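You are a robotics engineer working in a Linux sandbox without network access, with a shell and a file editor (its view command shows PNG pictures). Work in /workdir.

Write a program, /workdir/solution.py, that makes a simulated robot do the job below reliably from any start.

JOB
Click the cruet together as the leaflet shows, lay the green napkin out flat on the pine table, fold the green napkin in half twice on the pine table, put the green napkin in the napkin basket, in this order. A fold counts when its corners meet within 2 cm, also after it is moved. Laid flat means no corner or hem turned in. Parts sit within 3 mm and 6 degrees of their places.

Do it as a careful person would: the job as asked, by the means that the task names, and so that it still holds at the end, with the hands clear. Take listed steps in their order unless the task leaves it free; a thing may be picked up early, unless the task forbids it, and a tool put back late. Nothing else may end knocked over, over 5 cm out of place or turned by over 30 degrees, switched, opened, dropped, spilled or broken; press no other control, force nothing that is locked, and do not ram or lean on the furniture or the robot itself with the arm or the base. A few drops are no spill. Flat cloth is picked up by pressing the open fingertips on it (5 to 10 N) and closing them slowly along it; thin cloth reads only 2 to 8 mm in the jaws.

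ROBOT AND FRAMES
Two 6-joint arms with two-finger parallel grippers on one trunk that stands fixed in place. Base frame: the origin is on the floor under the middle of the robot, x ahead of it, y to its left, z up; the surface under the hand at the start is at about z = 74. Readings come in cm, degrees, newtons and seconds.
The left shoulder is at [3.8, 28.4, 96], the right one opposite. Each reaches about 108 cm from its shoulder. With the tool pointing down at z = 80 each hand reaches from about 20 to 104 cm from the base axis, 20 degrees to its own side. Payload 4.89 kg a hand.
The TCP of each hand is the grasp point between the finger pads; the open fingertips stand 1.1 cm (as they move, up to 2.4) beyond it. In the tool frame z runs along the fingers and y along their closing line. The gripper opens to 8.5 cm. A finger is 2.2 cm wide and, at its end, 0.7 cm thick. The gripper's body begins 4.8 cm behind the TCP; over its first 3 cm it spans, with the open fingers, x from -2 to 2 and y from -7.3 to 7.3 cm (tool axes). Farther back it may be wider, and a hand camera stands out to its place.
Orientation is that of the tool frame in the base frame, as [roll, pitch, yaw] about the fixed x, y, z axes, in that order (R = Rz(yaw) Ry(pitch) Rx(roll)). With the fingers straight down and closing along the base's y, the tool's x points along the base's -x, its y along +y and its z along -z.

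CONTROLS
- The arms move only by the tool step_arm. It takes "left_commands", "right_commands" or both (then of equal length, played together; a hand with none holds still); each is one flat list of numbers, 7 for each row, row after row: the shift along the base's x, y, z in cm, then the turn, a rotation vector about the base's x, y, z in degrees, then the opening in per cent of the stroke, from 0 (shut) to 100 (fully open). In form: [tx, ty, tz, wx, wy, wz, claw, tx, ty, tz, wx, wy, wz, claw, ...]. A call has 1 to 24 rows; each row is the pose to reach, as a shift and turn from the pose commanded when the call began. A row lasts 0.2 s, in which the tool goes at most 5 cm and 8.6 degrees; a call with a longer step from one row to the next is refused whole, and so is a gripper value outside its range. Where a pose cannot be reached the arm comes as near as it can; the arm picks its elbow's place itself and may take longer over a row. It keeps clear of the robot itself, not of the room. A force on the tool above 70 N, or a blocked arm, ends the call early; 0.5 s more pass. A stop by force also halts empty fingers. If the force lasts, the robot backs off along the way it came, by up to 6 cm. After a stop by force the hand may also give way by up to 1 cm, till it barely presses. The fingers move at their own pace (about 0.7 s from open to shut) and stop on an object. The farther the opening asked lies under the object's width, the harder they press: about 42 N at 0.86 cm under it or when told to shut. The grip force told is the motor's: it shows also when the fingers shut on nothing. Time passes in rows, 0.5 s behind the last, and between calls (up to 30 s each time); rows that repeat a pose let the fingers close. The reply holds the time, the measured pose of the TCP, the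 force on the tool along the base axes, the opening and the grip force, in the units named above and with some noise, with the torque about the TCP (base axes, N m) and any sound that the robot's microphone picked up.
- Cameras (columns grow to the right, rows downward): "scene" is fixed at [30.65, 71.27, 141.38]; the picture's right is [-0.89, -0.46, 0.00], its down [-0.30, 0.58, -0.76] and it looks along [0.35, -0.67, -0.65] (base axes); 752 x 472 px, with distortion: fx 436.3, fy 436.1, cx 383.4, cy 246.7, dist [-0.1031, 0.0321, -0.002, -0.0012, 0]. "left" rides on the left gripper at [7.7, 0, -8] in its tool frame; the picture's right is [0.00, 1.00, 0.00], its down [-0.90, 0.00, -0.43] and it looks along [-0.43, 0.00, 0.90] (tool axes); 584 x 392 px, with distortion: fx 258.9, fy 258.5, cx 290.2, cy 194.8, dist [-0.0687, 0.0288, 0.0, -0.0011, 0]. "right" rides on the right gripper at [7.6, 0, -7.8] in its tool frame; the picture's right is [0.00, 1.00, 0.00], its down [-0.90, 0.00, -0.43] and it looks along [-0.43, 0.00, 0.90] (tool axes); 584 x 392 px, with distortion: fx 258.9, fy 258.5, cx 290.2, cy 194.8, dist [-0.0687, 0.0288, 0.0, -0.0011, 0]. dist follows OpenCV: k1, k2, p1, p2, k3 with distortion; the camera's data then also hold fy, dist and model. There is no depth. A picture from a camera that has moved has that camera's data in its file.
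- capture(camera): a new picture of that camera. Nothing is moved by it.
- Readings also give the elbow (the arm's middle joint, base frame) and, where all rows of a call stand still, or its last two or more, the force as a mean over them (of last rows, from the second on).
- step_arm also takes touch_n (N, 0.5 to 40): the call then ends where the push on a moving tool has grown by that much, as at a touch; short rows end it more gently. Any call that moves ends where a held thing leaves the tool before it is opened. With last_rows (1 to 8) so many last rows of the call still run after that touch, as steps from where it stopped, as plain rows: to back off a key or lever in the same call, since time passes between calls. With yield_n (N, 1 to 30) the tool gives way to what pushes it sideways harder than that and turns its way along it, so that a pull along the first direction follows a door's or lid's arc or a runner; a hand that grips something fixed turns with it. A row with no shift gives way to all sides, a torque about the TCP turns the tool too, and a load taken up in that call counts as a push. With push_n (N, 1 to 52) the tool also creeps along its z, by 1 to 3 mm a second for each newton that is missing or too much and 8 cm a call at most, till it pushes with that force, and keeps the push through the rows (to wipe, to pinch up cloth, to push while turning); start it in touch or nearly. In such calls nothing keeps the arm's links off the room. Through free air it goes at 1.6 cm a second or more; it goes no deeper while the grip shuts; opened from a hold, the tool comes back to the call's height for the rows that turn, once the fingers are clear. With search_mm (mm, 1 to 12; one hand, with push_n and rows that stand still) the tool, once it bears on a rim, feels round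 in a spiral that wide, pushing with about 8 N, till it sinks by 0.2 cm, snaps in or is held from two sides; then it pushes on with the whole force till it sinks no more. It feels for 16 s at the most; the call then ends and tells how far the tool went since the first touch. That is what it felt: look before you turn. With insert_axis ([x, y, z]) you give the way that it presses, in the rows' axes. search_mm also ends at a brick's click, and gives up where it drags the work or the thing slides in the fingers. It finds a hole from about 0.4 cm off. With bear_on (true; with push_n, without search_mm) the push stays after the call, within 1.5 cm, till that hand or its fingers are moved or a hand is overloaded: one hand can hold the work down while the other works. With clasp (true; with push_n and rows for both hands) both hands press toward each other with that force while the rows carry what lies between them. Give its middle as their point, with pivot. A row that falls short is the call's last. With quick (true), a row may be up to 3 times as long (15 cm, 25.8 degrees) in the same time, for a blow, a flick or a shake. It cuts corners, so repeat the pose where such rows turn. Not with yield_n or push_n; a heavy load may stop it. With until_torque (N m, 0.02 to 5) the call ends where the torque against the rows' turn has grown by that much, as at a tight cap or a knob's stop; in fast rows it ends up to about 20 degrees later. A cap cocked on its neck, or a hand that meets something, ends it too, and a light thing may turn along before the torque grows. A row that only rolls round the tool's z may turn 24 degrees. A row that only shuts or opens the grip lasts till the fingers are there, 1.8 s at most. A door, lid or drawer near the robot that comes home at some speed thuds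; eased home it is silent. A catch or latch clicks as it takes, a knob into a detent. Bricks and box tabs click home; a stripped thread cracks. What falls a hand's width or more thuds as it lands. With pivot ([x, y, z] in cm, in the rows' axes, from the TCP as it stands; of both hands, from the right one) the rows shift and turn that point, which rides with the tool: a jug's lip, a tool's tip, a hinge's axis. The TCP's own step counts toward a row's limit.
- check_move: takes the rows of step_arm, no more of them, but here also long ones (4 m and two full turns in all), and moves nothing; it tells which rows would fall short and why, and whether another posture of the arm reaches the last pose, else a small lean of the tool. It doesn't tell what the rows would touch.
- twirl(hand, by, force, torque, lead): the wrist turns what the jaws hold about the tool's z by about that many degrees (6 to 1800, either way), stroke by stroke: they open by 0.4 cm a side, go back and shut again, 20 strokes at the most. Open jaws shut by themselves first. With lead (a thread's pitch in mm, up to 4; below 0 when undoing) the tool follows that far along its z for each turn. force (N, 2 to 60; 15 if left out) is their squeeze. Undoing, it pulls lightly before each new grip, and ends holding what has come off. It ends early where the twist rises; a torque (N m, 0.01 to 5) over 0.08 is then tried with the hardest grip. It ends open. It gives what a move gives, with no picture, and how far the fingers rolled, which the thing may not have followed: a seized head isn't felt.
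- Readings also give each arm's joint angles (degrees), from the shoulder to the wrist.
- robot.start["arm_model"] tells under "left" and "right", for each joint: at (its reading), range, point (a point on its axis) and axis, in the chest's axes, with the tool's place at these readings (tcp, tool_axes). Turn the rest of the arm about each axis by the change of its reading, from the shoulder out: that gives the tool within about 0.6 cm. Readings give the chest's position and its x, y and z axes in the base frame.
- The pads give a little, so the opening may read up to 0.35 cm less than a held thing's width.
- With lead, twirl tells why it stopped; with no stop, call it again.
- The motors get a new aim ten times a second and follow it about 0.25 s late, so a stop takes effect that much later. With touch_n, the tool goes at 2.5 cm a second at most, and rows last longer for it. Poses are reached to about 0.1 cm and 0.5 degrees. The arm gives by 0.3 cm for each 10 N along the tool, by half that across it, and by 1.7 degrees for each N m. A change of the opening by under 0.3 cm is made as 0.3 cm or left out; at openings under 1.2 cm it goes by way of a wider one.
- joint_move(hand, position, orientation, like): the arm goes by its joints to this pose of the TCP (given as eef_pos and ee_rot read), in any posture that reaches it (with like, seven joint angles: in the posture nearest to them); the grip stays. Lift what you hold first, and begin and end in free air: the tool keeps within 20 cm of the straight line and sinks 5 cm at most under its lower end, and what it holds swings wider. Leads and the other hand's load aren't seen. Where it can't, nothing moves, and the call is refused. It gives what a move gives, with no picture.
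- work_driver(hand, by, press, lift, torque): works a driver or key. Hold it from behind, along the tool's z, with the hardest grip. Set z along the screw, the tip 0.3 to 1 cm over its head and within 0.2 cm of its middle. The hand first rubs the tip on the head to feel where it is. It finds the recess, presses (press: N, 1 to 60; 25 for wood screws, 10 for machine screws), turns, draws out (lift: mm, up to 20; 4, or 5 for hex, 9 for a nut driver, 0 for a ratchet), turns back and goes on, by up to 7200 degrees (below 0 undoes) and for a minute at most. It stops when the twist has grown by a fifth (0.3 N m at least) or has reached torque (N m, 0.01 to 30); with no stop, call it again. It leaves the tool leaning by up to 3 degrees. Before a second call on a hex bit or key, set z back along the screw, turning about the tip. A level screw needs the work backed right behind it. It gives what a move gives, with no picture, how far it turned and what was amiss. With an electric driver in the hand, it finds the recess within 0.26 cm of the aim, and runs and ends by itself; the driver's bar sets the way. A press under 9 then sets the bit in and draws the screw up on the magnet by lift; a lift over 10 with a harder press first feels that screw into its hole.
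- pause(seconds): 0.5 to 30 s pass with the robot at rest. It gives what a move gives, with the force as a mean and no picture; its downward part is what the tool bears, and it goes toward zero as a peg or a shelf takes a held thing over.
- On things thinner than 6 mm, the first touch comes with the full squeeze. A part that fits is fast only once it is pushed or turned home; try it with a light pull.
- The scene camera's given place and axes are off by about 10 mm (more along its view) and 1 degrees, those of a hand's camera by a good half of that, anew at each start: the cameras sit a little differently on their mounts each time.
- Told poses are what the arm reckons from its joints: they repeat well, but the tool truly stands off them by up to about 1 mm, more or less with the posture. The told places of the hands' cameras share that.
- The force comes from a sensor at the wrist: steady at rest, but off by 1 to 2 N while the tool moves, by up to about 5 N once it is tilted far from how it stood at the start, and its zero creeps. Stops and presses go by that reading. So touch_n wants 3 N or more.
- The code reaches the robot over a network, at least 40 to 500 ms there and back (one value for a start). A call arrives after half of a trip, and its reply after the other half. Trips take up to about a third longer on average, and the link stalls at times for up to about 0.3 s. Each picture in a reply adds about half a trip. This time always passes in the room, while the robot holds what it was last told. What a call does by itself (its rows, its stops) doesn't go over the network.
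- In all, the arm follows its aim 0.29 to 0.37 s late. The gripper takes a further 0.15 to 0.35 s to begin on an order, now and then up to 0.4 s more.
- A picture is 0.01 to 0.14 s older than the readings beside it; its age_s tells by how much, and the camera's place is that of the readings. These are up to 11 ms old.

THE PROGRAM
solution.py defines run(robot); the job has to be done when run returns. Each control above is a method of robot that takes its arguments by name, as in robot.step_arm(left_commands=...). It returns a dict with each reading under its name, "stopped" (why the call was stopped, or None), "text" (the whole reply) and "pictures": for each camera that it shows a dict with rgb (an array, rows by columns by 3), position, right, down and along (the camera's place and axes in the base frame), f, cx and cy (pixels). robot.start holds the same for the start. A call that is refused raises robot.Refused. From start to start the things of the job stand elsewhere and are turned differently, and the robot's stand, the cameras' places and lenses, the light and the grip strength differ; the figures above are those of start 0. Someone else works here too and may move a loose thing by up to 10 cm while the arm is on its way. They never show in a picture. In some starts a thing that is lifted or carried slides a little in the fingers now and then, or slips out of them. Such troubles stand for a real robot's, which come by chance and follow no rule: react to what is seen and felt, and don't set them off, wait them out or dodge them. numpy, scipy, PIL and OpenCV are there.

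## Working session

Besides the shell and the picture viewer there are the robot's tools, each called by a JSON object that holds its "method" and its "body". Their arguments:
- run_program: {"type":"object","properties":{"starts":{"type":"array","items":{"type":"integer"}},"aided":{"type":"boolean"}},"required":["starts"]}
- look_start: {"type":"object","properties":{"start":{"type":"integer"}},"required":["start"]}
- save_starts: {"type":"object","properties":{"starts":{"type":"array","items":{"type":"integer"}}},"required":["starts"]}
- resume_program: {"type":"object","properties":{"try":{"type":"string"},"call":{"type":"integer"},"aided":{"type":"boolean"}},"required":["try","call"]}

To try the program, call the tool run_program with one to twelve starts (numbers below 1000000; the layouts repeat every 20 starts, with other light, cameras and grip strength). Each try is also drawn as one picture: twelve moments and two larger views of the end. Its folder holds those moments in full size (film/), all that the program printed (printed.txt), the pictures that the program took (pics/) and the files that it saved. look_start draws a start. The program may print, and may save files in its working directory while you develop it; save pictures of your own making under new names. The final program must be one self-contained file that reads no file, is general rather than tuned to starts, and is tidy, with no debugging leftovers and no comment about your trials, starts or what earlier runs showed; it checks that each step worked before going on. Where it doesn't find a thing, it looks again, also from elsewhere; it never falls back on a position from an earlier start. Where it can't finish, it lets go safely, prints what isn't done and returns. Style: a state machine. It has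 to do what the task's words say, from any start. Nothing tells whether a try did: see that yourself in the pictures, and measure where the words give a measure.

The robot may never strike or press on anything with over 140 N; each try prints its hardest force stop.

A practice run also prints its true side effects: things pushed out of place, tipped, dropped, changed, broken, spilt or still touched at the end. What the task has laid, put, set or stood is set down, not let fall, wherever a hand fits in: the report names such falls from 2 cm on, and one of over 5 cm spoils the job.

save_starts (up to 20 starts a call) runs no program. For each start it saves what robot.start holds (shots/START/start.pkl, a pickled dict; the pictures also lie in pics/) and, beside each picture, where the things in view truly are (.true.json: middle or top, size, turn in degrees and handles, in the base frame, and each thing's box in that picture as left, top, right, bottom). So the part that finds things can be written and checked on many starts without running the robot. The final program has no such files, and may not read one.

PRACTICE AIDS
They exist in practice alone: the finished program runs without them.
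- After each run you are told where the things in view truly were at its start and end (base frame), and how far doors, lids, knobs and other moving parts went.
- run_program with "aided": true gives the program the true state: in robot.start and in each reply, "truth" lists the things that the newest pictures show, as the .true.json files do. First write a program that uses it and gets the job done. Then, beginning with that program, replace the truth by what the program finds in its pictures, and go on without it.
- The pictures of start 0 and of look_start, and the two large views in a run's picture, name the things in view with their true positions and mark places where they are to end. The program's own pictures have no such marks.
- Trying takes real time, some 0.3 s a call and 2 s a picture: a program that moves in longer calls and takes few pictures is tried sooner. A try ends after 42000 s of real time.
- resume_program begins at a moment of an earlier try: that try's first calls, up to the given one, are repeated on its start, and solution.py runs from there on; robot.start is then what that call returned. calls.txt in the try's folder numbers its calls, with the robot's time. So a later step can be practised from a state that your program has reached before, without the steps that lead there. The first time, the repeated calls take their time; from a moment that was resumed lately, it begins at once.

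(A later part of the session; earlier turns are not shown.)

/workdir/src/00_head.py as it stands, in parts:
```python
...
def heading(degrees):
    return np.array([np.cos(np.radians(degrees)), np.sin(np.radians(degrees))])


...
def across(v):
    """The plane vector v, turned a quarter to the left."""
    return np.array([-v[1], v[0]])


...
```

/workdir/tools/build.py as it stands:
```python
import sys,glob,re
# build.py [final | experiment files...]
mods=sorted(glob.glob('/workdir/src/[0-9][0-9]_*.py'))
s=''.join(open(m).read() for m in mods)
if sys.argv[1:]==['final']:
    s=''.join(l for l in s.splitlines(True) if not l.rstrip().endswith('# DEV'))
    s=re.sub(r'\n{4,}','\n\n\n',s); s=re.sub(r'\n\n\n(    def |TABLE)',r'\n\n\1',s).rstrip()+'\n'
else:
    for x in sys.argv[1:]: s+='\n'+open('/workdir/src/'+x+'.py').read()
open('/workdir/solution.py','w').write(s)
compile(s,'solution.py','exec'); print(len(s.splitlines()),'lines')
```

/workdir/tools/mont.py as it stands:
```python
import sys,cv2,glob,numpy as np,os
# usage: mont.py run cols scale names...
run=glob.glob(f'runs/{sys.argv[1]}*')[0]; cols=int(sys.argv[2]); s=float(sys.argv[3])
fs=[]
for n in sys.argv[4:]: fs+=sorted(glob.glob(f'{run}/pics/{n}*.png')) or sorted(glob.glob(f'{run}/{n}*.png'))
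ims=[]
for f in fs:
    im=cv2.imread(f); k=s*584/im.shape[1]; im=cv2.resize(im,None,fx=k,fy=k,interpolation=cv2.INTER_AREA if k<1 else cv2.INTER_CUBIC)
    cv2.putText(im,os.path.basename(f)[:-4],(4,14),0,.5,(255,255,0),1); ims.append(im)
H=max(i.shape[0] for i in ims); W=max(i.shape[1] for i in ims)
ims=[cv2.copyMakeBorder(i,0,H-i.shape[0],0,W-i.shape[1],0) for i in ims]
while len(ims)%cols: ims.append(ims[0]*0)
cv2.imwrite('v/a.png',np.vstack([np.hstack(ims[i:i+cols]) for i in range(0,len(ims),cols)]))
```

{"method": "run_program", "body": {"starts": [0,3,8,15,9,10], "aided": true}}

```text
start 0: the program crashed; ended at 30 s after 15 calls; force stops 0; side effects: none; picture: runs/010_start0/film.png
truly, at the start (base frame, cm): cruet stand middle [55.7, -12.3, 75.5], turned -4.0 degrees; cruet salt pot middle [63.7, -38.4, 76.9], turned -92.0 degrees; cruet pepper pot middle [63.9, -31.6, 76.9], turned -92.0 degrees; pick holder middle [71.2, -38.7, 77.1], turned -92.0 degrees; cruet handle middle [71.4, -31.9, 80.4], turned -92.0 degrees; white cruet top middle [56.4, -31.3, 75.1], turned -92.0 degrees; black cruet top middle [56.2, -38.1, 75.1], turned -92.0 degrees; green napkin middle [62.0, 8.2, 75.6], its own corners [[72.2, 11.2, 75.0], [68.3, 0.2, 74.1], [66.8, 0.4, 77.2], [47.0, 13.9, 74.1]], 38% lying open; pine table top [87.5, -20.5, 74.0], turned -90.0 degrees; linen basket top [59.5, 32.0, 74.5], turned -92.0 degrees; cruet tray middle [63.8, -35.0, 75.7], turned -92.0 degrees; napkin basket middle [59.5, 32.0, 76.0], turned -92.0 degrees
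truly, at the end (base frame, cm): cruet stand middle [65.7, -53.0, 75.5], turned -4.0 degrees; cruet salt pot middle [63.7, -38.4, 76.9], turned -92.0 degrees; cruet pepper pot middle [63.9, -31.6, 76.9], turned -92.0 degrees; pick holder middle [71.2, -38.7, 77.1], turned -92.0 degrees; cruet handle middle [71.4, -31.9, 80.4], turned -92.0 degrees; white cruet top middle [56.4, -31.3, 75.1], turned -92.0 degrees; black cruet top middle [56.2, -38.1, 75.1], turned -92.0 degrees; green napkin middle [62.0, 8.2, 75.6], its own corners [[72.2, 11.2, 75.0], [68.3, 0.2, 74.1], [66.8, 0.4, 77.2], [47.0, 13.9, 74.1]], 38% lying open; pine table top [87.5, -20.5, 74.0], turned -90.0 degrees; linen basket top [59.5, 32.0, 74.5], turned -92.0 degrees; cruet tray middle [63.8, -35.0, 75.7], turned -92.0 degrees; napkin basket middle [59.5, 32.0, 76.0], turned -92.0 degrees
Traceback (most recent call last):
  File "solution.py", line 296, in run
    full={n:[k for k in T if n in k][0] for n in names}; log(full)
            ~~~~~~~~~~~~~~~~~~~~~~~~^^^
IndexError: list index out of range

start 3: the program crashed; ended at 29 s after 15 calls; force stops 0; side effects: none; picture: runs/010_start3/film.png
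truly, at the start (base frame, cm): cruet stand middle [53.6, -14.8, 75.5], turned 118.0 degrees; cruet salt pot middle [53.5, -38.4, 76.9], turned -83.0 degrees; cruet pepper pot middle [52.7, -31.6, 76.9], turned -83.0 degrees; pick holder middle [60.9, -37.4, 77.1], turned -83.0 degrees; cruet handle middle [60.1, -30.7, 80.4], turned -83.0 degrees; white cruet top middle [45.2, -32.5, 75.1], turned -83.0 degrees; black cruet top middle [46.0, -39.3, 75.1], turned -83.0 degrees; green napkin middle [52.0, 8.2, 75.6], its own corners [[62.2, 11.2, 75.0], [58.3, 0.2, 74.1], [56.8, 0.4, 77.2], [37.0, 13.9, 74.1]], 38% lying open; pine table top [77.5, -20.5, 74.0], turned -90.0 degrees; linen basket top [51.7, 32.5, 74.5], turned -90.0 degrees; cruet tray middle [53.1, -35.0, 75.7], turned -83.0 degrees; napkin basket middle [51.7, 32.5, 76.0], turned -90.0 degrees
truly, at the end (base frame, cm): cruet stand middle [55.1, -53.0, 75.5], turned 118.0 degrees; cruet salt pot middle [53.5, -38.4, 76.9], turned -83.0 degrees; cruet pepper pot middle [52.7, -31.6, 76.9], turned -83.0 degrees; pick holder middle [60.9, -37.4, 77.1], turned -83.0 degrees; cruet handle middle [60.1, -30.7, 80.4], turned -83.0 degrees; white cruet top middle [45.2, -32.5, 75.1], turned -83.0 degrees; black cruet top middle [46.0, -39.3, 75.1], turned -83.0 degrees; green napkin middle [52.0, 8.2, 75.6], its own corners [[62.2, 11.2, 75.0], [58.3, 0.2, 74.1], [56.8, 0.4, 77.2], [37.0, 13.9, 74.1]], 38% lying open; pine table top [77.5, -20.5, 74.0], turned -90.0 degrees; linen basket top [51.7, 32.5, 74.5], turned -90.0 degrees; cruet tray middle [53.1, -35.0, 75.7], turned -83.0 degrees; napkin basket middle [51.7, 32.5, 76.0], turned -90.0 degrees
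Traceback (most recent call last):
  File "solution.py", line 296, in run
    full={n:[k for k in T if n in k][0] for n in names}; log(full)
            ~~~~~~~~~~~~~~~~~~~~~~~~^^^
IndexError: list index out of range

start 8: the program crashed; ended at 28 s after 15 calls; force stops 0; side effects: none; picture: runs/010_start8/film.png
truly, at the start (base frame, cm): cruet stand middle [68.4, -31.5, 75.5], turned -114.0 degrees; cruet salt pot middle [66.8, -52.0, 76.9], turned -88.0 degrees; cruet pepper pot middle [66.6, -45.2, 76.9], turned -88.0 degrees; pick holder middle [74.3, -51.7, 77.1], turned -88.0 degrees; cruet handle middle [74.1, -44.9, 80.4], turned -88.0 degrees; white cruet top middle [59.1, -45.4, 75.1], turned -88.0 degrees; black cruet top middle [59.3, -52.2, 75.1], turned -88.0 degrees; green napkin middle [67.0, -6.8, 75.6], its own corners [[77.2, -3.8, 75.0], [73.3, -14.8, 74.1], [71.8, -14.6, 77.2], [52.0, -1.1, 74.1]], 38% lying open; pine table top [92.5, -35.5, 74.0], turned -90.0 degrees; linen basket top [66.7, 17.5, 74.5], turned -90.0 degrees; napkin basket middle [66.7, 17.5, 76.0], turned -90.0 degrees; cruet tray middle [66.7, -48.6, 75.7], turned -88.0 degrees
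truly, at the end (base frame, cm): cruet stand middle [68.7, -66.6, 75.5], turned -114.0 degrees; cruet salt pot middle [66.8, -52.0, 76.9], turned -88.0 degrees; cruet pepper pot middle [66.6, -45.2, 76.9], turned -88.0 degrees; pick holder middle [74.3, -51.7, 77.1], turned -88.0 degrees; cruet handle middle [74.1, -44.9, 80.4], turned -88.0 degrees; white cruet top middle [59.1, -45.4, 75.1], turned -88.0 degrees; black cruet top middle [59.3, -52.2, 75.1], turned -88.0 degrees; green napkin middle [67.0, -6.8, 75.6], its own corners [[77.2, -3.8, 75.0], [73.3, -14.8, 74.1], [71.8, -14.6, 77.2], [52.0, -1.1, 74.1]], 38% lying open; pine table top [92.5, -35.5, 74.0], turned -90.0 degrees; linen basket top [66.7, 17.5, 74.5], turned -90.0 degrees; cruet tray middle [66.7, -48.6, 75.7], turned -88.0 degrees; napkin basket middle [66.7, 17.5, 76.0], turned -90.0 degrees
Traceback (most recent call last):
  File "solution.py", line 296, in run
    full={n:[k for k in T if n in k][0] for n in names}; log(full)
            ~~~~~~~~~~~~~~~~~~~~~~~~^^^
IndexError: list index out of range

start 15: the program crashed; ended at 27 s after 15 calls; force stops 0; side effects: none; picture: runs/010_start15/film.png
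truly, at the start (base frame, cm): cruet stand middle [56.0, -17.4, 75.5], turned -65.0 degrees; cruet salt pot middle [54.5, -44.1, 76.9], turned -85.0 degrees; cruet pepper pot middle [54.0, -37.4, 76.9], turned -85.0 degrees; pick holder middle [62.0, -43.5, 77.1], turned -85.0 degrees; cruet handle middle [61.4, -36.8, 80.4], turned -85.0 degrees; white cruet top middle [46.5, -38.0, 75.1], turned -85.0 degrees; black cruet top middle [47.0, -44.7, 75.1], turned -85.0 degrees; green napkin middle [52.0, 3.2, 75.6], its own corners [[62.2, 6.2, 75.0], [58.3, -4.8, 74.1], [56.8, -4.6, 77.2], [37.0, 8.9, 74.1]], 38% lying open; pine table top [77.5, -25.5, 74.0], turned -90.0 degrees; linen basket top [50.2, 27.1, 74.5], turned -88.0 degrees; cruet tray middle [54.2, -40.8, 75.7], turned -85.0 degrees; napkin basket middle [50.2, 27.1, 76.0], turned -88.0 degrees; cruet leaflet middle [98.4, -6.0, 87.3], turned -105.0 degrees
truly, at the end (base frame, cm): cruet stand middle [56.2, -58.8, 75.5], turned -65.0 degrees; cruet salt pot middle [54.5, -44.1, 76.9], turned -85.0 degrees; cruet pepper pot middle [54.0, -37.4, 76.9], turned -85.0 degrees; pick holder middle [62.0, -43.5, 77.1], turned -85.0 degrees; cruet handle middle [61.4, -36.8, 80.4], turned -85.0 degrees; white cruet top middle [46.5, -38.0, 75.1], turned -85.0 degrees; black cruet top middle [47.0, -44.7, 75.1], turned -85.0 degrees; green napkin middle [52.0, 3.2, 75.6], its own corners [[62.2, 6.2, 75.0], [58.3, -4.8, 74.1], [56.8, -4.6, 77.2], [37.0, 8.9, 74.1]], 38% lying open; pine table top [77.5, -25.5, 74.0], turned -90.0 degrees; cruet tray middle [54.2, -40.8, 75.7], turned -85.0 degrees; napkin basket middle [50.2, 27.1, 76.0], turned -88.0 degrees
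Traceback (most recent call last):
  File "solution.py", line 296, in run
    full={n:[k for k in T if n in k][0] for n in names}; log(full)
            ~~~~~~~~~~~~~~~~~~~~~~~~^^^
IndexError: list index out of range

start 9: the program crashed; ended at 28 s after 15 calls; force stops 0; side effects: none; picture: runs/010_start9/film.png
truly, at the start (base frame, cm): cruet stand middle [55.4, -27.6, 75.5], turned -48.0 degrees; cruet salt pot middle [54.4, -53.8, 76.9], turned -82.0 degrees; cruet pepper pot middle [53.4, -47.0, 76.9], turned -82.0 degrees; pick holder middle [61.8, -52.7, 77.1], turned -82.0 degrees; cruet handle middle [60.9, -46.0, 80.4], turned -82.0 degrees; white cruet top middle [46.0, -48.1, 75.1], turned -82.0 degrees; black cruet top middle [47.0, -54.9, 75.1], turned -82.0 degrees; green napkin middle [52.0, -6.8, 75.6], its own corners [[62.2, -3.8, 75.0], [58.3, -14.8, 74.1], [56.8, -14.6, 77.2], [37.0, -1.1, 74.1]], 38% lying open; pine table top [77.5, -35.5, 74.0], turned -90.0 degrees; linen basket top [49.2, 16.3, 74.5], turned -90.0 degrees; napkin basket middle [49.2, 16.3, 76.0], turned -90.0 degrees; cruet tray middle [53.9, -50.4, 75.7], turned -82.0 degrees
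truly, at the end (base frame, cm): cruet stand middle [55.9, -68.3, 75.5], turned -48.0 degrees; cruet salt pot middle [54.4, -53.8, 76.9], turned -82.0 degrees; cruet pepper pot middle [53.4, -47.0, 76.9], turned -82.0 degrees; pick holder middle [61.8, -52.7, 77.1], turned -82.0 degrees; cruet handle middle [60.9, -46.0, 80.4], turned -82.0 degrees; white cruet top middle [46.0, -48.1, 75.1], turned -82.0 degrees; black cruet top middle [47.0, -54.9, 75.1], turned -82.0 degrees; green napkin middle [52.0, -6.8, 75.6], its own corners [[62.2, -3.8, 75.0], [58.3, -14.8, 74.1], [56.8, -14.6, 77.2], [37.0, -1.1, 74.1]], 38% lying open; pine table top [77.5, -35.5, 74.0], turned -90.0 degrees; linen basket top [49.2, 16.3, 74.5], turned -90.0 degrees; cruet tray middle [53.9, -50.4, 75.7], turned -82.0 degrees; napkin basket middle [49.2, 16.3, 76.0], turned -90.0 degrees
Traceback (most recent call last):
  File "solution.py", line 296, in run
    full={n:[k for k in T if n in k][0] for n in names}; log(full)
            ~~~~~~~~~~~~~~~~~~~~~~~~^^^
IndexError: list index out of range

start 10: the program crashed; ended at 29 s after 14 calls; force stops 0; side effects: none; picture: runs/010_start10/film.png
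truly, at the start (base frame, cm): cruet stand middle [44.6, -28.7, 75.5], turned 63.0 degrees; cruet salt pot middle [45.5, -53.6, 76.9], turned -88.0 degrees; cruet pepper pot middle [45.2, -46.8, 76.9], turned -88.0 degrees; pick holder middle [53.0, -53.3, 77.1], turned -88.0 degrees; cruet handle middle [52.7, -46.5, 80.4], turned -88.0 degrees; white cruet top middle [37.7, -47.1, 75.1], turned -88.0 degrees; black cruet top middle [38.0, -53.9, 75.1], turned -88.0 degrees; green napkin middle [47.0, -6.8, 75.6], its own corners [[57.2, -3.8, 75.0], [53.3, -14.8, 74.1], [51.8, -14.6, 77.2], [32.0, -1.1, 74.1]], 38% lying open; pine table top [72.5, -35.5, 74.0], turned -90.0 degrees; linen basket top [45.6, 13.6, 74.5], turned -92.0 degrees; napkin basket middle [45.6, 13.6, 76.0], turned -92.0 degrees; cruet tray middle [45.4, -50.2, 75.7], turned -88.0 degrees
truly, at the end (base frame, cm): cruet stand middle [47.4, -68.2, 75.5], turned 63.0 degrees; cruet salt pot middle [45.5, -53.6, 76.9], turned -88.0 degrees; cruet pepper pot middle [45.2, -46.8, 76.9], turned -88.0 degrees; pick holder middle [53.0, -53.3, 77.1], turned -88.0 degrees; cruet handle middle [52.7, -46.5, 80.4], turned -88.0 degrees; white cruet top middle [37.7, -47.1, 75.1], turned -88.0 degrees; black cruet top middle [38.0, -53.9, 75.1], turned -88.0 degrees; green napkin middle [47.0, -6.8, 75.6], its own corners [[57.2, -3.8, 75.0], [53.3, -14.8, 74.1], [51.8, -14.6, 77.2], [32.0, -1.1, 74.1]], 38% lying open; pine table top [72.5, -35.5, 74.0], turned -90.0 degrees; linen basket top [45.6, 13.6, 74.5], turned -92.0 degrees; cruet tray middle [45.4, -50.2, 75.7], turned -88.0 degrees; napkin basket middle [45.6, 13.6, 76.0], turned -92.0 degrees
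Traceback (most recent call last):
  File "solution.py", line 296, in run
    full={n:[k for k in T if n in k][0] for n in names}; log(full)
            ~~~~~~~~~~~~~~~~~~~~~~~~^^^
IndexError: list index out of range
```

```bash
cd /workdir
python3 - <<'EOF'
s=open('/workdir/src/x7.py').read()
s=s.replace("[k for k in T if n in k][0]","[k for k in T if n in k.replace('cruet top','top')][0]")
s=s.replace("        tgt=s+","        ax=heading(T['cruet tray']['yaw']); posts+=[(t+a*ax+b*across(ax),.3,77.4) for a in np.arange(-6.8,6.9,.85) for b in np.arange(-11.8,11.9,.983) if abs(a)>6.7 or abs(b)>11.7]\n        tgt=s+")
open('/workdir/src/x7.py','w').write(s)
EOF
python3 tools/build.py x7
```

```text
322 lines
```

{"method": "run_program", "body": {"starts": [0,3,15,8], "aided": true}}

```text
start 0: the program ran to its end; ended at 235 s after 124 calls; force stops 0; side effects: none; picture: runs/011_start0/film.png
truly, at the start (base frame, cm): cruet stand middle [55.7, -12.3, 75.5], turned -4.0 degrees; cruet salt pot middle [63.7, -38.4, 76.9], turned -92.0 degrees; cruet pepper pot middle [63.9, -31.6, 76.9], turned -92.0 degrees; pick holder middle [71.2, -38.7, 77.1], turned -92.0 degrees; cruet handle middle [71.4, -31.9, 80.4], turned -92.0 degrees; white cruet top middle [56.4, -31.3, 75.1], turned -92.0 degrees; black cruet top middle [56.2, -38.1, 75.1], turned -92.0 degrees; green napkin middle [62.0, 8.2, 75.6], its own corners [[72.2, 11.2, 75.0], [68.3, 0.2, 74.1], [66.8, 0.4, 77.2], [47.0, 13.9, 74.1]], 38% lying open; pine table top [87.5, -20.5, 74.0], turned -90.0 degrees; linen basket top [59.5, 32.0, 74.5], turned -92.0 degrees; cruet tray middle [63.8, -35.0, 75.7], turned -92.0 degrees; napkin basket middle [59.5, 32.0, 76.0],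 turned -92.0 degrees
truly, at the end (base frame, cm): cruet stand middle [66.0, -53.2, 75.5], turned -4.0 degrees; cruet salt pot middle [62.8, -54.8, 77.7], turned -5.0 degrees; cruet pepper pot middle [69.0, -55.1, 77.7], turned -35.0 degrees; pick holder middle [68.8, -33.4, 77.1], turned -91.0 degrees; cruet handle middle [66.0, -53.2, 81.2], turned -94.0 degrees; white cruet top middle [62.8, -54.8, 80.0], turned -102.0 degrees; black cruet top middle [69.0, -55.1, 80.0], turned -101.0 degrees; green napkin middle [62.0, 8.2, 75.6], its own corners [[72.2, 11.2, 75.0], [68.3, 0.2, 74.1], [66.8, 0.4, 77.2], [47.0, 13.9, 74.1]], 38% lying open; pine table top [87.5, -20.5, 74.0], turned -90.0 degrees; linen basket top [59.5, 32.0, 74.5], turned -92.0 degrees; cruet tray middle [63.8, -35.0, 75.7], turned -92.0 degrees; napkin basket middle [59.5, 32.0, 76.0], turned -92.0 degrees

start 3: the program ran to its end; ended at 267 s after 136 calls; force stops 0; side effects: none; picture: runs/011_start3/film.png
truly, at the start (base frame, cm): cruet stand middle [53.6, -14.8, 75.5], turned 118.0 degrees; cruet salt pot middle [53.5, -38.4, 76.9], turned -83.0 degrees; cruet pepper pot middle [52.7, -31.6, 76.9], turned -83.0 degrees; pick holder middle [60.9, -37.4, 77.1], turned -83.0 degrees; cruet handle middle [60.1, -30.7, 80.4], turned -83.0 degrees; white cruet top middle [45.2, -32.5, 75.1], turned -83.0 degrees; black cruet top middle [46.0, -39.3, 75.1], turned -83.0 degrees; green napkin middle [52.0, 8.2, 75.6], its own corners [[62.2, 11.2, 75.0], [58.3, 0.2, 74.1], [56.8, 0.4, 77.2], [37.0, 13.9, 74.1]], 38% lying open; pine table top [77.5, -20.5, 74.0], turned -90.0 degrees; linen basket top [51.7, 32.5, 74.5], turned -90.0 degrees; cruet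 tray middle [53.1, -35.0, 75.7], turned -83.0 degrees; napkin basket middle [51.7, 32.5, 76.0], turned -90.0 degrees
truly, at the end (base frame, cm): cruet stand middle [55.2, -53.8, 75.5], turned 118.0 degrees; cruet salt pot middle [58.3, -55.7, 77.7], turned 11.0 degrees; cruet pepper pot middle [55.3, -50.2, 77.7], turned -63.0 degrees; pick holder middle [52.0, -55.5, 77.9], turned -139.0 degrees; cruet handle middle [55.2, -53.8, 81.2], turned -75.0 degrees; white cruet top middle [58.3, -55.7, 80.0], turned -108.0 degrees; black cruet top middle [55.3, -50.2, 80.0], turned -108.0 degrees; green napkin middle [52.0, 8.2, 75.6], its own corners [[62.2, 11.2, 75.0], [58.3, 0.2, 74.1], [56.8, 0.4, 77.2], [37.0, 13.9, 74.1]], 38% lying open; pine table top [77.5, -20.5, 74.0], turned -90.0 degrees; linen basket top [51.7, 32.5, 74.5], turned -90.0 degrees; cruet tray middle [53.1, -35.5, 75.7], turned -81.0 degrees; napkin basket middle [51.7, 32.5, 76.0], turned -90.0 degrees

start 15: the program ran to its end; ended at 247 s after 135 calls; force stops 0; side effects: none; picture: runs/011_start15/film.png
truly, at the start (base frame, cm): cruet stand middle [56.0, -17.4, 75.5], turned -65.0 degrees; cruet salt pot middle [54.5, -44.1, 76.9], turned -85.0 degrees; cruet pepper pot middle [54.0, -37.4, 76.9], turned -85.0 degrees; pick holder middle [62.0, -43.5, 77.1], turned -85.0 degrees; cruet handle middle [61.4, -36.8, 80.4], turned -85.0 degrees; white cruet top middle [46.5, -38.0, 75.1], turned -85.0 degrees; black cruet top middle [47.0, -44.7, 75.1], turned -85.0 degrees; green napkin middle [52.0, 3.2, 75.6], its own corners [[62.2, 6.2, 75.0], [58.3, -4.8, 74.1], [56.8, -4.6, 77.2], [37.0, 8.9, 74.1]], 38% lying open; pine table top [77.5,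 -25.5, 74.0], turned -90.0 degrees; linen basket top [50.2, 27.1, 74.5], turned -88.0 degrees; cruet tray middle [54.2, -40.8, 75.7], turned -85.0 degrees; napkin basket middle [50.2, 27.1, 76.0], turned -88.0 degrees; cruet leaflet middle [98.4, -6.0, 87.3], turned -105.0 degrees
truly, at the end (base frame, cm): cruet stand middle [56.8, -59.4, 75.5], turned -64.0 degrees; cruet salt pot middle [53.8, -57.5, 77.7], turned -5.0 degrees; cruet pepper pot middle [56.6, -63.0, 77.7], turned -176.0 degrees; pick holder middle [60.0, -57.8, 77.9], turned -142.0 degrees; cruet handle middle [56.8, -59.4, 81.2], turned -76.0 degrees; white cruet top middle [53.8, -57.5, 80.0], turned -107.0 degrees; black cruet top middle [56.6, -63.0, 80.0], turned -86.0 degrees; green napkin middle [52.0, 3.2, 75.6], its own corners [[62.2, 6.2, 75.0], [58.3, -4.8, 74.1], [56.8, -4.6, 77.2], [37.0, 8.9, 74.1]], 38% lying open; pine table top [77.5, -25.5, 74.0], turned -90.0 degrees; cruet tray middle [54.3, -41.0, 75.7], turned -85.0 degrees; napkin basket middle [50.2, 27.1, 76.0], turned -88.0 degrees

start 8: the program ran to its end; ended at 259 s after 133 calls; force stops 0; side effects: none; picture: runs/011_start8/film.png
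truly, at the start (base frame, cm): cruet stand middle [68.4, -31.5, 75.5], turned -114.0 degrees; cruet salt pot middle [66.8, -52.0, 76.9], turned -88.0 degrees; cruet pepper pot middle [66.6, -45.2, 76.9], turned -88.0 degrees; pick holder middle [74.3, -51.7, 77.1], turned -88.0 degrees; cruet handle middle [74.1, -44.9, 80.4], turned -88.0 degrees; white cruet top middle [59.1, -45.4, 75.1], turned -88.0 degrees; black cruet top middle [59.3, -52.2, 75.1], turned -88.0 degrees; green napkin middle [67.0, -6.8, 75.6], its own corners [[77.2, -3.8, 75.0], [73.3, -14.8, 74.1], [71.8, -14.6, 77.2], [52.0, -1.1, 74.1]], 38% lying open; pine table top [92.5, -35.5, 74.0], turned -90.0 degrees; linen basket top [66.7, 17.5, 74.5], turned -90.0 degrees; napkin basket middle [66.7, 17.5, 76.0], turned -90.0 degrees; cruet tray middle [66.7, -48.6, 75.7], turned -88.0 degrees
truly, at the end (base frame, cm): cruet stand middle [69.1, -67.1, 75.5], turned -114.0 degrees; cruet salt pot middle [68.7, -63.6, 77.7], turned 5.0 degrees; cruet pepper pot middle [66.3, -69.3, 77.7], turned -114.0 degrees; pick holder middle [72.5, -68.6, 77.9], turned 171.0 degrees; cruet handle middle [69.1, -67.1, 81.2], turned -88.0 degrees; white cruet top middle [68.7, -63.6, 80.0], turned -48.0 degrees; black cruet top middle [66.3, -69.3, 80.0], turned -39.0 degrees; green napkin middle [67.0, -6.8, 75.6], its own corners [[77.2, -3.8, 75.0], [73.3, -14.8, 74.1], [71.8, -14.6, 77.2], [52.0, -1.1, 74.1]], 38% lying open; pine table top [92.5, -35.5, 74.0], turned -90.0 degrees; linen basket top [66.7, 17.5, 74.5], turned -90.0 degrees; cruet tray middle [66.7, -48.6, 75.7], turned -88.0 degrees; napkin basket middle [66.7, 17.5, 76.0], turned -90.0 degrees
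```

```bash
cd /workdir && sed -n 12,62p runs/011_start3/log.txt | cut -c1-210; for s in 0 3 15 8; do echo == $s; grep -E "PART|LOST|bottom|click|left the tool" runs/011_start$s/log.txt | sed -E "s/#[0-9]+ t=[0-9.]+ r \[[^]]*\] //" | cut -c1-110 | tr '\n' '|' | sed 's/PART/\nPART/g' | sed -E 's/([0-9]\.[0-9]{2})[0-9]+/\1/g' | cut -c1-420; done
```

```text
STANDMOVE None
#12 t=22.6 r [56.69, -52.12, 77.49] F[-0.1, 0.7, -1.8] w4.0 g29.9 touch_n  
#13 t=24.4 r [56.69, -52.12, 77.5] F[-0.1, 0.7, 1.1] w5.37 g0.0   
#14 t=26.0 r [56.61, -52.1, 91.46] F[-0.5, 0.6, -0.1] w5.37 g0.0   
#15 t=28.0 r [57.65, -43.98, 101.54] F[0.5, 0.2, 1.4] w8.53 g0.1   
   pic 16 right
{'salt pot': 'cruet salt pot', 'pepper pot': 'cruet pepper pot', 'white top': 'white cruet top', 'black top': 'black cruet top', 'pick holder': 'pick holder', 'handle': 'cruet handle'}
PART salt pot -80 1.56 0 3.0
#17 t=31.5 r [53.47, -38.45, 93.95] F[-0.4, 0.6, 0.6] w4.44 g0.1   
#18 t=33.7 r [53.44, -38.42, 81.89] F[-0.7, 0.1, 1.2] w4.44 g0.1   
#19 t=35.0 r [53.55, -38.39, 81.91] F[-0.2, 0.1, 1.0] w4.44 g0.0   
#20 t=36.8 r [53.54, -38.39, 79.45] F[-0.4, 0.4, -0.2] w4.44 g0.2 touch_n  
#21 t=38.6 r [53.54, -38.39, 79.44] F[0.1, 0.2, 0.3] w2.99 g29.4   
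#22 t=42.0 r [58.16, -54.88, 88.03] F[-0.8, 0.8, -0.7] w2.99 g29.9   
#23 t=43.9 r [58.16, -54.89, 81.72] F[-0.6, 1.0, 0.2] w2.99 g30.2   
#24 t=45.1 r [58.17, -54.89, 81.74] F[-0.5, 0.8, 0.1] w2.99 g30.0   
#25 t=47.4 r [58.24, -54.9, 80.26] F[0.0, 0.4, 1.3] w2.99 g30.1 touch_n stopped in row 6 (right hand): the force on the tool changed by as much as  
 touch bottom 75.22 time: 47.4 chest position: [-0.02, 0.0, 96.0] chest axes: [[1.0, 0.0, 0.0], [0.0, 1.0, 0.0], [0.0, 0.0, 1.0]] stopped in row 6 (right hand): the force on the tool changed by as much as was a
#26 t=49.9 r [58.25, -54.91, 80.25] F[-4.7, 1.6, 20.0] w2.99 g29.9 push_n  
 push 20 bottom 75.21
#27 t=52.3 r [58.27, -54.92, 80.25] F[-4.3, 3.5, 33.4] w2.99 g29.8 push_n  
 push 35 bottom 75.21
#28 t=54.7 r [58.4, -54.91, 78.71] F[-4.3, 2.9, 42.2] w2.99 g30.0 push_n  
 push 50 bottom 73.67
#29 t=56.4 r [58.41, -54.91, 78.71] F[-4.4, 2.6, 42.0] w2.99 g29.9   
#30 t=58.4 r [58.41, -54.91, 78.71] F[-3.1, 1.6, 34.6] w2.99 g30.1   
#31 t=59.8 r [58.41, -54.91, 78.71] F[-4.5, 2.3, 42.2] w2.99 g29.9   
#32 t=62.5 r [58.43, -54.95, 78.72] F[-0.6, 0.5, 0.5] w3.83 g0.0   
#33 t=63.8 r [58.15, -54.9, 84.94] F[-0.4, 0.6, 0.1] w3.83 g0.1  fell short 
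#34 t=65.8 r [57.69, -44.0, 101.55] F[0.3, -0.1, 1.5] w8.53 g0.1   
   pic 35 right
 NOW {'name': 'cruet salt pot', 'centre': [58.2, -55.0, 77.7], 'size': [3.0, 3.0, 5.0], 'yaw': -4.0, 'tilt': 0, 'foot_top_z': [75.2, 80.2]} {'name': 'cruet stand', 'centre': [55.1, -53.0, 75.5], 'size': [11.6, 
PART pepper pot -50 0.52 -30 2.47
#36 t=68.5 r [52.69, -31.56, 93.96] F[-0.1, 0.2, 0.5] w4.41 g0.0   
#37 t=70.8 r [52.68, -31.62, 81.91] F[-0.3, 0.3, 0.1] w4.41 g0.1   
#38 t=72.0 r [52.76, -31.62, 81.89] F[-0.4, 0.3, 0.6] w4.41 g0.0   
#39 t=73.8 r [52.71, -31.62, 79.48] F[-0.6, 0.5, 0.7] w4.41 g0.1 touch_n  
#40 t=75.9 r [52.72, -31.62, 79.49] F[-0.6, 1.1, 0.4] w2.96 g30.0   
#41 t=78.5 r [55.26, -49.44, 88.06] F[-0.5, 0.1, -0.3] w2.96 g29.2   
#42 t=80.4 r [55.26, -49.43, 81.8] F[-0.5, 0.4, 0.6] w2.96 g29.4   
#43 t=81.7 r [55.27, -49.31, 81.69] F[-0.5, 0.6, 0.2] w2.96 g29.6   
#44 t=83.8 r [55.23, -49.35, 80.27] F[-0.6, 0.3, 0.7] w2.96 g29.1 touch_n stopped in row 6 (right hand): the force on the tool changed by as much as  
 touch bottom 75.23 time: 83.8 chest position: [-0.0, 0.01, 96.0] chest axes: [[1.0, 0.0, 0.0], [0.0, 1.0, 0.0], [0.0, 0.0, 1.0]] stopped in row 6 (right hand): the force on the tool changed by as much as was a
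#45 t=86.2 r [55.26, -49.35, 80.26] F[-5.4, 2.2, 21.0] w2.96 g30.0 push_n  
 push 20 bottom 75.22
#46 t=88.7 r [55.28, -49.35, 80.26] F[-4.7, 3.4, 35.0] w2.96 g29.9 push_n  
 push 35 bottom 75.22
#47 t=91.1 r [55.45, -49.44, 78.78] F[-3.6, 1.6, 38.3] w2.93 g29.6 push_n  
 push 50 bottom 73.74
#48 t=92.8 r [55.46, -49.44, 78.78] F[-3.2, 1.8, 38.4] w2.93 g29.6   
#49 t=94.8 r [55.47, -49.45, 78.78] F[-2.4, 1.1, 31.6] w2.93 g29.1   
== 0

PART salt pot -90 1.6 0 3.0| touch bottom 75.25 time: 47.3 chest position: [-0.0, -0.01, 95.99] chest axes: [[1.0, 0.0, 0.0], [0.0, 1.0, 0| push 20 bottom 75.25| push 35 bottom 75.24| push 50 bottom 74.77|
PART pepper pot -60 0.58 0 3.0| touch bottom 75.14 time: 83.5 chest position: [-0.01, 0.01, 95.99] chest axes: [[1.0, 0.0, 0.00], [0.0, 1.0| push 20 bottom 75.13| push 35 bottom 75.16| push 50 bottom 75.02|
PART white top 0 -0.21 0 3.0| touch bottom 79.46 time: 118.6 chest position: [-0.01, -0.0, 95.99] chest axes: [[1.0, 0.0, 0.0], [0.0, 1.0, | push 20 bottom 79.32| push 35 bottom 78.65| push 50 bottom 75.97|
PART black top 0 -0.13 0 3.0| touch bottom 79.43 time: 153.2 chest position: [-0.01, -0.01, 96.0] chest axes: [[1.0, 0.0, 0.0], [0.0, 1.0, | push 20 bottom 79.38| push 35 bottom 78.61| push 50 bottom 75.98|
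PART pick holder 90 0.94 -90 2.04|LOST pick holder None|
PART handle 0 2.96 0 3.0| touch bottom 75.3 time: 210.9 chest position: [-0.0, 0.01, 96.0] chest axes: [[1.0, 0.0, 0.0], [0.0, 1.0, 0.0| push 20 bottom 75.27| push 35 bottom 74.55| push 50 bottom 71.29|
== 3

PART salt pot -80 1.56 0 3.0| touch bottom 75.22 time: 47.4 chest position: [-0.02, 0.0, 96.0] chest axes: [[1.0, 0.0, 0.0], [0.0, 1.0, 0.0| push 20 bottom 75.21| push 35 bottom 75.21| push 50 bottom 73.67|
PART pepper pot -50 0.52 -30 2.47| touch bottom 75.23 time: 83.8 chest position: [-0.0, 0.01, 96.0] chest axes: [[1.0, 0.0, 0.0], [0.0, 1.0, 0.0| push 20 bottom 75.22| push 35 bottom 75.22| push 50 bottom 73.74|
PART white top -10 -0.15 -30 2.32| touch bottom 80.14 time: 119.5 chest position: [-0.02, -0.0, 96.0] chest axes: [[1.0, 0.0, 0.0], [0.0, 1.0, 0| search bottom 80.07| push 20 bottom 80.04| push 35 bottom 79.87| push 50 bottom 79.76|
PART black top 0 -0.3 -30 2.17| touch bottom 79.45 time: 167.3 chest position: [-0.01, 0.01, 96.02] chest axes: [[1.0, 0.0, 0.0], [0.0, 1.0, | push 20 bottom 79.31| push 35 bottom 77.91| push 50 bottom 76.05|
PART pick holder 90 0.88 30 2.13| touch bottom 75.18 time: 204.6 chest position: [-0.0, 0.0, 96.01] chest axes: [[1.0, 0.0, 0.0], [0.0, 1.0, 0.| push 20 bottom 75.17| push 35 bottom 75.08| push 50 bottom 73.37|
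PART handle 0 3.0 0 2.85| touch bottom 75.31 time: 241.4 chest position: [-0.01, 0.0, 95.99] chest axes: [[1.0, 0.0, 0.0], [0.0, 1.0, 0| push 20 bottom 75.19| push 35 bottom 74.19| push 50 bottom 71.27|
== 15

PART salt pot -80 1.59 0 3.0| touch bottom 75.24 time: 45.8 chest position: [0.0, 0.0, 96.02] chest axes: [[1.0, 0.0, 0.0], [0.0, 1.0, 0.0]| push 20 bottom 75.24| push 35 bottom 75.23| push 50 bottom 73.61|
PART pepper pot 60 0.51 -30 2.18| touch bottom 75.17 time: 82.3 chest position: [-0.0, 0.01, 96.01] chest axes: [[1.0, 0.0, 0.00], [0.0, 1.0,| push 20 bottom 75.16| push 35 bottom 75.15| push 50 bottom 73.96|
PART white top -10 -0.18 -30 2.37| touch bottom 79.85 time: 116.3 chest position: [-0.01, -0.01, 96.0] chest axes: [[1.0, 0.0, 0.0], [0.0, 1.0, | push 20 bottom 79.71| push 35 bottom 79.69| push 50 bottom 79.67|
PART black top -30 -0.13 -30 1.98| touch bottom 79.5 time: 150.3 chest position: [0.0, 0.02, 96.0] chest axes: [[1.0, 0.0, 0.0], [0.0, 1.0, 0.0]| push 20 bottom 79.33| push 35 bottom 77.96| push 50 bottom 75.98|
PART pick holder 90 0.79 30 2.09| touch bottom 75.21 time: 186.6 chest position: [0.0, 0.0, 95.99] chest axes: [[1.0, 0.0, 0.0], [0.0, 1.0, 0.0| push 20 bottom 75.19| push 35 bottom 74.95| push 50 bottom 73.3|
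PART handle 0 3.0 0 2.85| touch bottom 75.28 time: 221.8 chest position: [-0.01, -0.01, 95.99] chest axes: [[1.0, 0.0, 0.0], [0.0, 1.0,| push 20 bottom 75.08| push 35 bottom 73.69| push 50 bottom 71.22|
== 8

PART salt pot -90 1.6 0 3.0| touch bottom 75.17 time: 47.6 chest position: [-0.0, -0.0, 96.01] chest axes: [[1.0, 0.0, 0.0], [0.0, 1.0, 0.| push 20 bottom 75.17| push 35 bottom 75.16| push 50 bottom 73.62|
PART pepper pot 60 0.58 30 2.17| touch bottom 75.53 time: 85.0 chest position: [0.0, -0.0, 95.98] chest axes: [[1.0, 0.0, 0.0], [0.0, 1.0, 0.0| push 20 bottom 75.52| push 35 bottom 75.51| push 50 bottom 73.97|
PART white top 0 -0.23 30 2.13| touch bottom 79.48 time: 119.8 chest position: [-0.01, -0.01, 96.0] chest axes: [[1.0, 0.0, 0.0], [0.0, 1.0, | push 20 bottom 79.42| push 35 bottom 77.55| push 50 bottom 75.98|
PART black top 0 -0.11 40 2.46| touch bottom 79.51 time: 156.0 chest position: [-0.01, 0.01, 95.99] chest axes: [[1.0, 0.0, 0.0], [0.0, 1.0, | push 20 bottom 79.45| push 35 bottom 77.5| push 50 bottom 75.99|
PART pick holder 90 0.97 -20 2.01| touch bottom 75.23 time: 197.2 chest position: [-0.01, 0.02, 96.0] chest axes: [[1.0, 0.0, 0.0], [0.0, 1.0, 0| push 20 bottom 75.23| push 35 bottom 75.01| push 50 bottom 73.32|
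PART handle 0 3.0 0 2.85| touch bottom 75.37 time: 233.5 chest position: [-0.0, -0.01, 96.0] chest axes: [[1.0, 0.0, 0.0], [0.0, 1.0, 0| push 20 bottom 75.22| push 35 bottom 73.86| push 50 bottom 71.07|
```

```bash
cd /workdir && ls runs/011_start3/pics | grep png | tail -4; python3 tools/mont.py 011_start3 3 1.0 $(ls runs/011_start3/pics | grep png | tail -4 | cut -c1-3) film/05 film/08
```

```text
162_right.png
164_right.png
166_right.png
168_right.png
```

View /workdir/v/a.png

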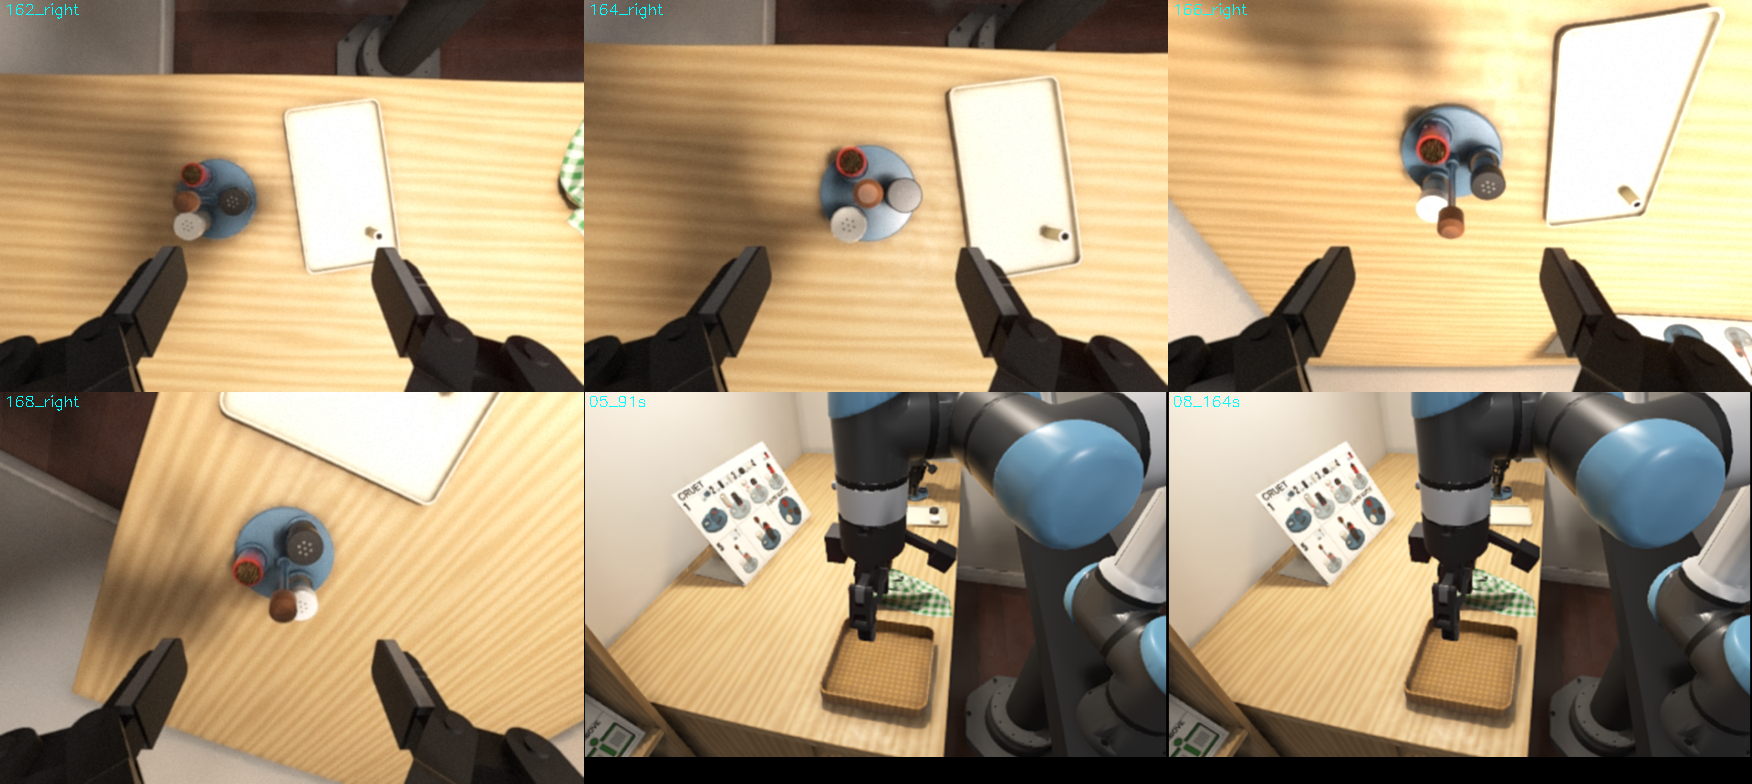

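```bash
cd /workdir && grep -h -o -E "\['[^]]*\]" runs/011_start*/log.txt | sed -E 's/[0-9.]+/N/g' | sort | uniq -c | sort -rn | head; grep -h "touch bottom" runs/011_start3/log.txt | cut -c120-500 | head -3; grep -A14 "PART handle" runs/011_start3/log.txt | cut -c1-130;  grep -A16 "PART white" runs/011_start3/log.txt | cut -c1-130; grep -A9 "PART pick" runs/011_start0/log.txt | cut -c1-150; grep -n NOW runs/011_start0/log.txt | cut -c1-90; head -5 runs/011_start0/calls.txt | cut -c1-200
```

```text
     11 ['heard: snap']
      1 ['the right tool went since the first touch: [-N, -N, -N]
0.0, 1.0]] stopped in row 6 (right hand): the force on the tool changed by as much as was asked; the commanded pose now lies on the row's line, as far along as the tool got
0.0, 1.0]] stopped in row 6 (right hand): the force on the tool changed by as much as was asked; the commanded pose now lies on the row's line, as far along as the tool got
, 0.0, 1.0]] stopped in row 4 (right hand): the force on the tool changed by as much as was asked; the commanded pose now lies on the row's line, as far along as the tool got
PART handle 0 3.0 0 2.85
#113 t=225.9 r [59.97, -31.03, 93.95] F[-0.5, 0.0, 0.2] w3.6 g0.1   
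#114 t=227.6 r [60.0, -31.05, 89.05] F[-0.8, -0.2, 0.6] w3.6 g0.1   
#115 t=228.8 r [60.0, -31.02, 89.13] F[-0.6, 0.0, 0.0] w3.6 g0.1   
#116 t=230.6 r [60.04, -30.97, 86.59] F[-0.7, -0.1, 0.5] w3.6 g0.1 touch_n  
#117 t=232.7 r [60.04, -30.97, 86.6] F[-1.1, -0.1, 0.2] w2.15 g29.7   
#118 t=235.7 r [55.1, -53.73, 95.19] F[-0.5, 0.1, -0.4] w2.12 g30.1   
#119 t=237.3 r [55.12, -53.71, 89.56] F[-1.0, 0.7, 0.1] w2.12 g29.5   
#120 t=238.6 r [55.1, -53.7, 89.67] F[0.2, 0.8, -0.4] w2.12 g29.7   
#121 t=241.4 r [55.14, -53.72, 87.5] F[-0.4, -0.1, 0.5] w2.12 g30.1 touch_n stopped in row 9 (right hand): the force on the tool c
 touch bottom 75.31 time: 241.4 chest position: [-0.01, 0.0, 95.99] chest axes: [[1.0, 0.0, 0.0], [0.0, 1.0, 0.0], [0.0, 0.0, 1.0]
#122 t=243.8 r [55.14, -53.72, 87.38] F[-4.1, 1.5, 20.2] w2.12 g29.8 push_n  ['heard: snap']
 push 20 bottom 75.19
#123 t=246.2 r [55.23, -53.7, 86.38] F[-2.4, 0.7, 26.1] w2.12 g30.6 push_n  
 push 35 bottom 74.19
PART white top -10 -0.15 -30 2.32
#55 t=104.5 r [45.17, -32.49, 93.94] F[-1.1, 0.6, 0.9] w4.93 g0.0   
#56 t=106.7 r [45.17, -32.56, 79.41] F[0.2, 0.3, 1.2] w4.93 g0.0   
#57 t=108.0 r [45.27, -32.46, 79.52] F[-0.7, 0.4, 0.4] w4.93 g0.0   
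#58 t=110.0 r [45.25, -32.44, 77.37] F[-0.1, -0.1, 1.4] w4.93 g0.1 touch_n stopped in row 5 (right hand): the force on the tool ch
#59 t=112.0 r [45.27, -32.43, 77.56] F[0.5, 2.3, 7.0] w3.48 g29.9   
#60 t=115.2 r [58.16, -55.03, 85.62] F[-0.6, 0.3, -0.2] w3.45 g29.7   
#61 t=116.7 r [58.09, -54.99, 83.14] F[-0.4, 0.3, 0.0] w3.45 g29.7   
#62 t=118.0 r [58.21, -54.94, 83.12] F[-1.1, 0.3, 0.3] w3.45 g29.3   
#63 t=119.5 r [58.23, -54.98, 82.74] F[-0.7, 0.7, 1.6] w3.45 g29.9 touch_n stopped in row 4 (right hand): the force on the tool ch
 touch bottom 80.14 time: 119.5 chest position: [-0.02, -0.0, 96.0] chest axes: [[1.0, 0.0, 0.0], [0.0, 1.0, 0.0], [0.0, 0.0, 1.0]
#64 t=131.8 r [58.07, -55.43, 82.67] F[0.1, -0.4, 1.6] w3.45 g29.4 push_n search_mm stopped in row 6 (right hand): it sank and bea
 search bottom 80.07
#65 t=134.2 r [58.12, -55.42, 82.64] F[-3.3, 1.5, 19.5] w3.45 g29.5 push_n  
 push 20 bottom 80.04
#66 t=136.7 r [58.17, -55.49, 82.47] F[-5.4, 2.8, 34.7] w3.45 g29.7 push_n  
 push 35 bottom 79.87
PART pick holder 90 0.94 -90 2.04
#91 t=175.2 r [71.28, -38.69, 94.05] F[-0.2, -0.6, -0.1] w4.48 g0.1   
#92 t=177.1 r [71.27, -38.7, 82.22] F[0.0, 0.3, 0.3] w4.48 g0.0   
#93 t=178.3 r [71.18, -38.77, 82.22] F[0.1, 0.5, 0.3] w4.48 g0.0   
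#94 t=180.1 r [71.14, -38.67, 79.75] F[0.2, 0.1, -0.3] w4.48 g0.1 touch_n  
#95 t=182.1 r [71.14, -38.67, 79.75] F[0.1, 0.2, 0.1] w0.0 g29.7   
#96 t=187.7 r [66.63, -48.55, 88.36] F[-0.3, 0.4, -0.4] w0.0 g29.9   
#97 t=188.8 r [66.27, -49.48, 88.36] F[0.0, 0.2, 0.0] w0.0 g30.0   
LOST pick holder None
#98 t=190.0 r [66.16, -49.53, 96.35] F[0.0, 0.5, -0.2] w0.0 g29.6   
41: NOW {'name': 'cruet salt pot', 'centre': [62.6, -54.6, 77.7], 'size': [3.0, 3.0, 5.0],
66: NOW {'name': 'cruet pepper pot', 'centre': [69.0, -55.1, 77.7], 'size': [3.0, 3.0, 5.0
91: NOW {'name': 'white cruet top', 'centre': [62.8, -54.7, 80.0], 'size': [3.5, 3.5, 1.4]
116: NOW {'name': 'black cruet top', 'centre': [69.0, -55.1, 80.0], 'size': [3.5, 3.5, 1.4
154: NOW {'name': 'cruet handle', 'centre': [66.0, -53.2, 81.2], 'size': [2.2, 2.2, 12.0],
1 2.4 s step_arm
2 2.5 s capture
3 5.8 s step_arm
4 7.9 s step_arm
5 9.5 s step_arm
```

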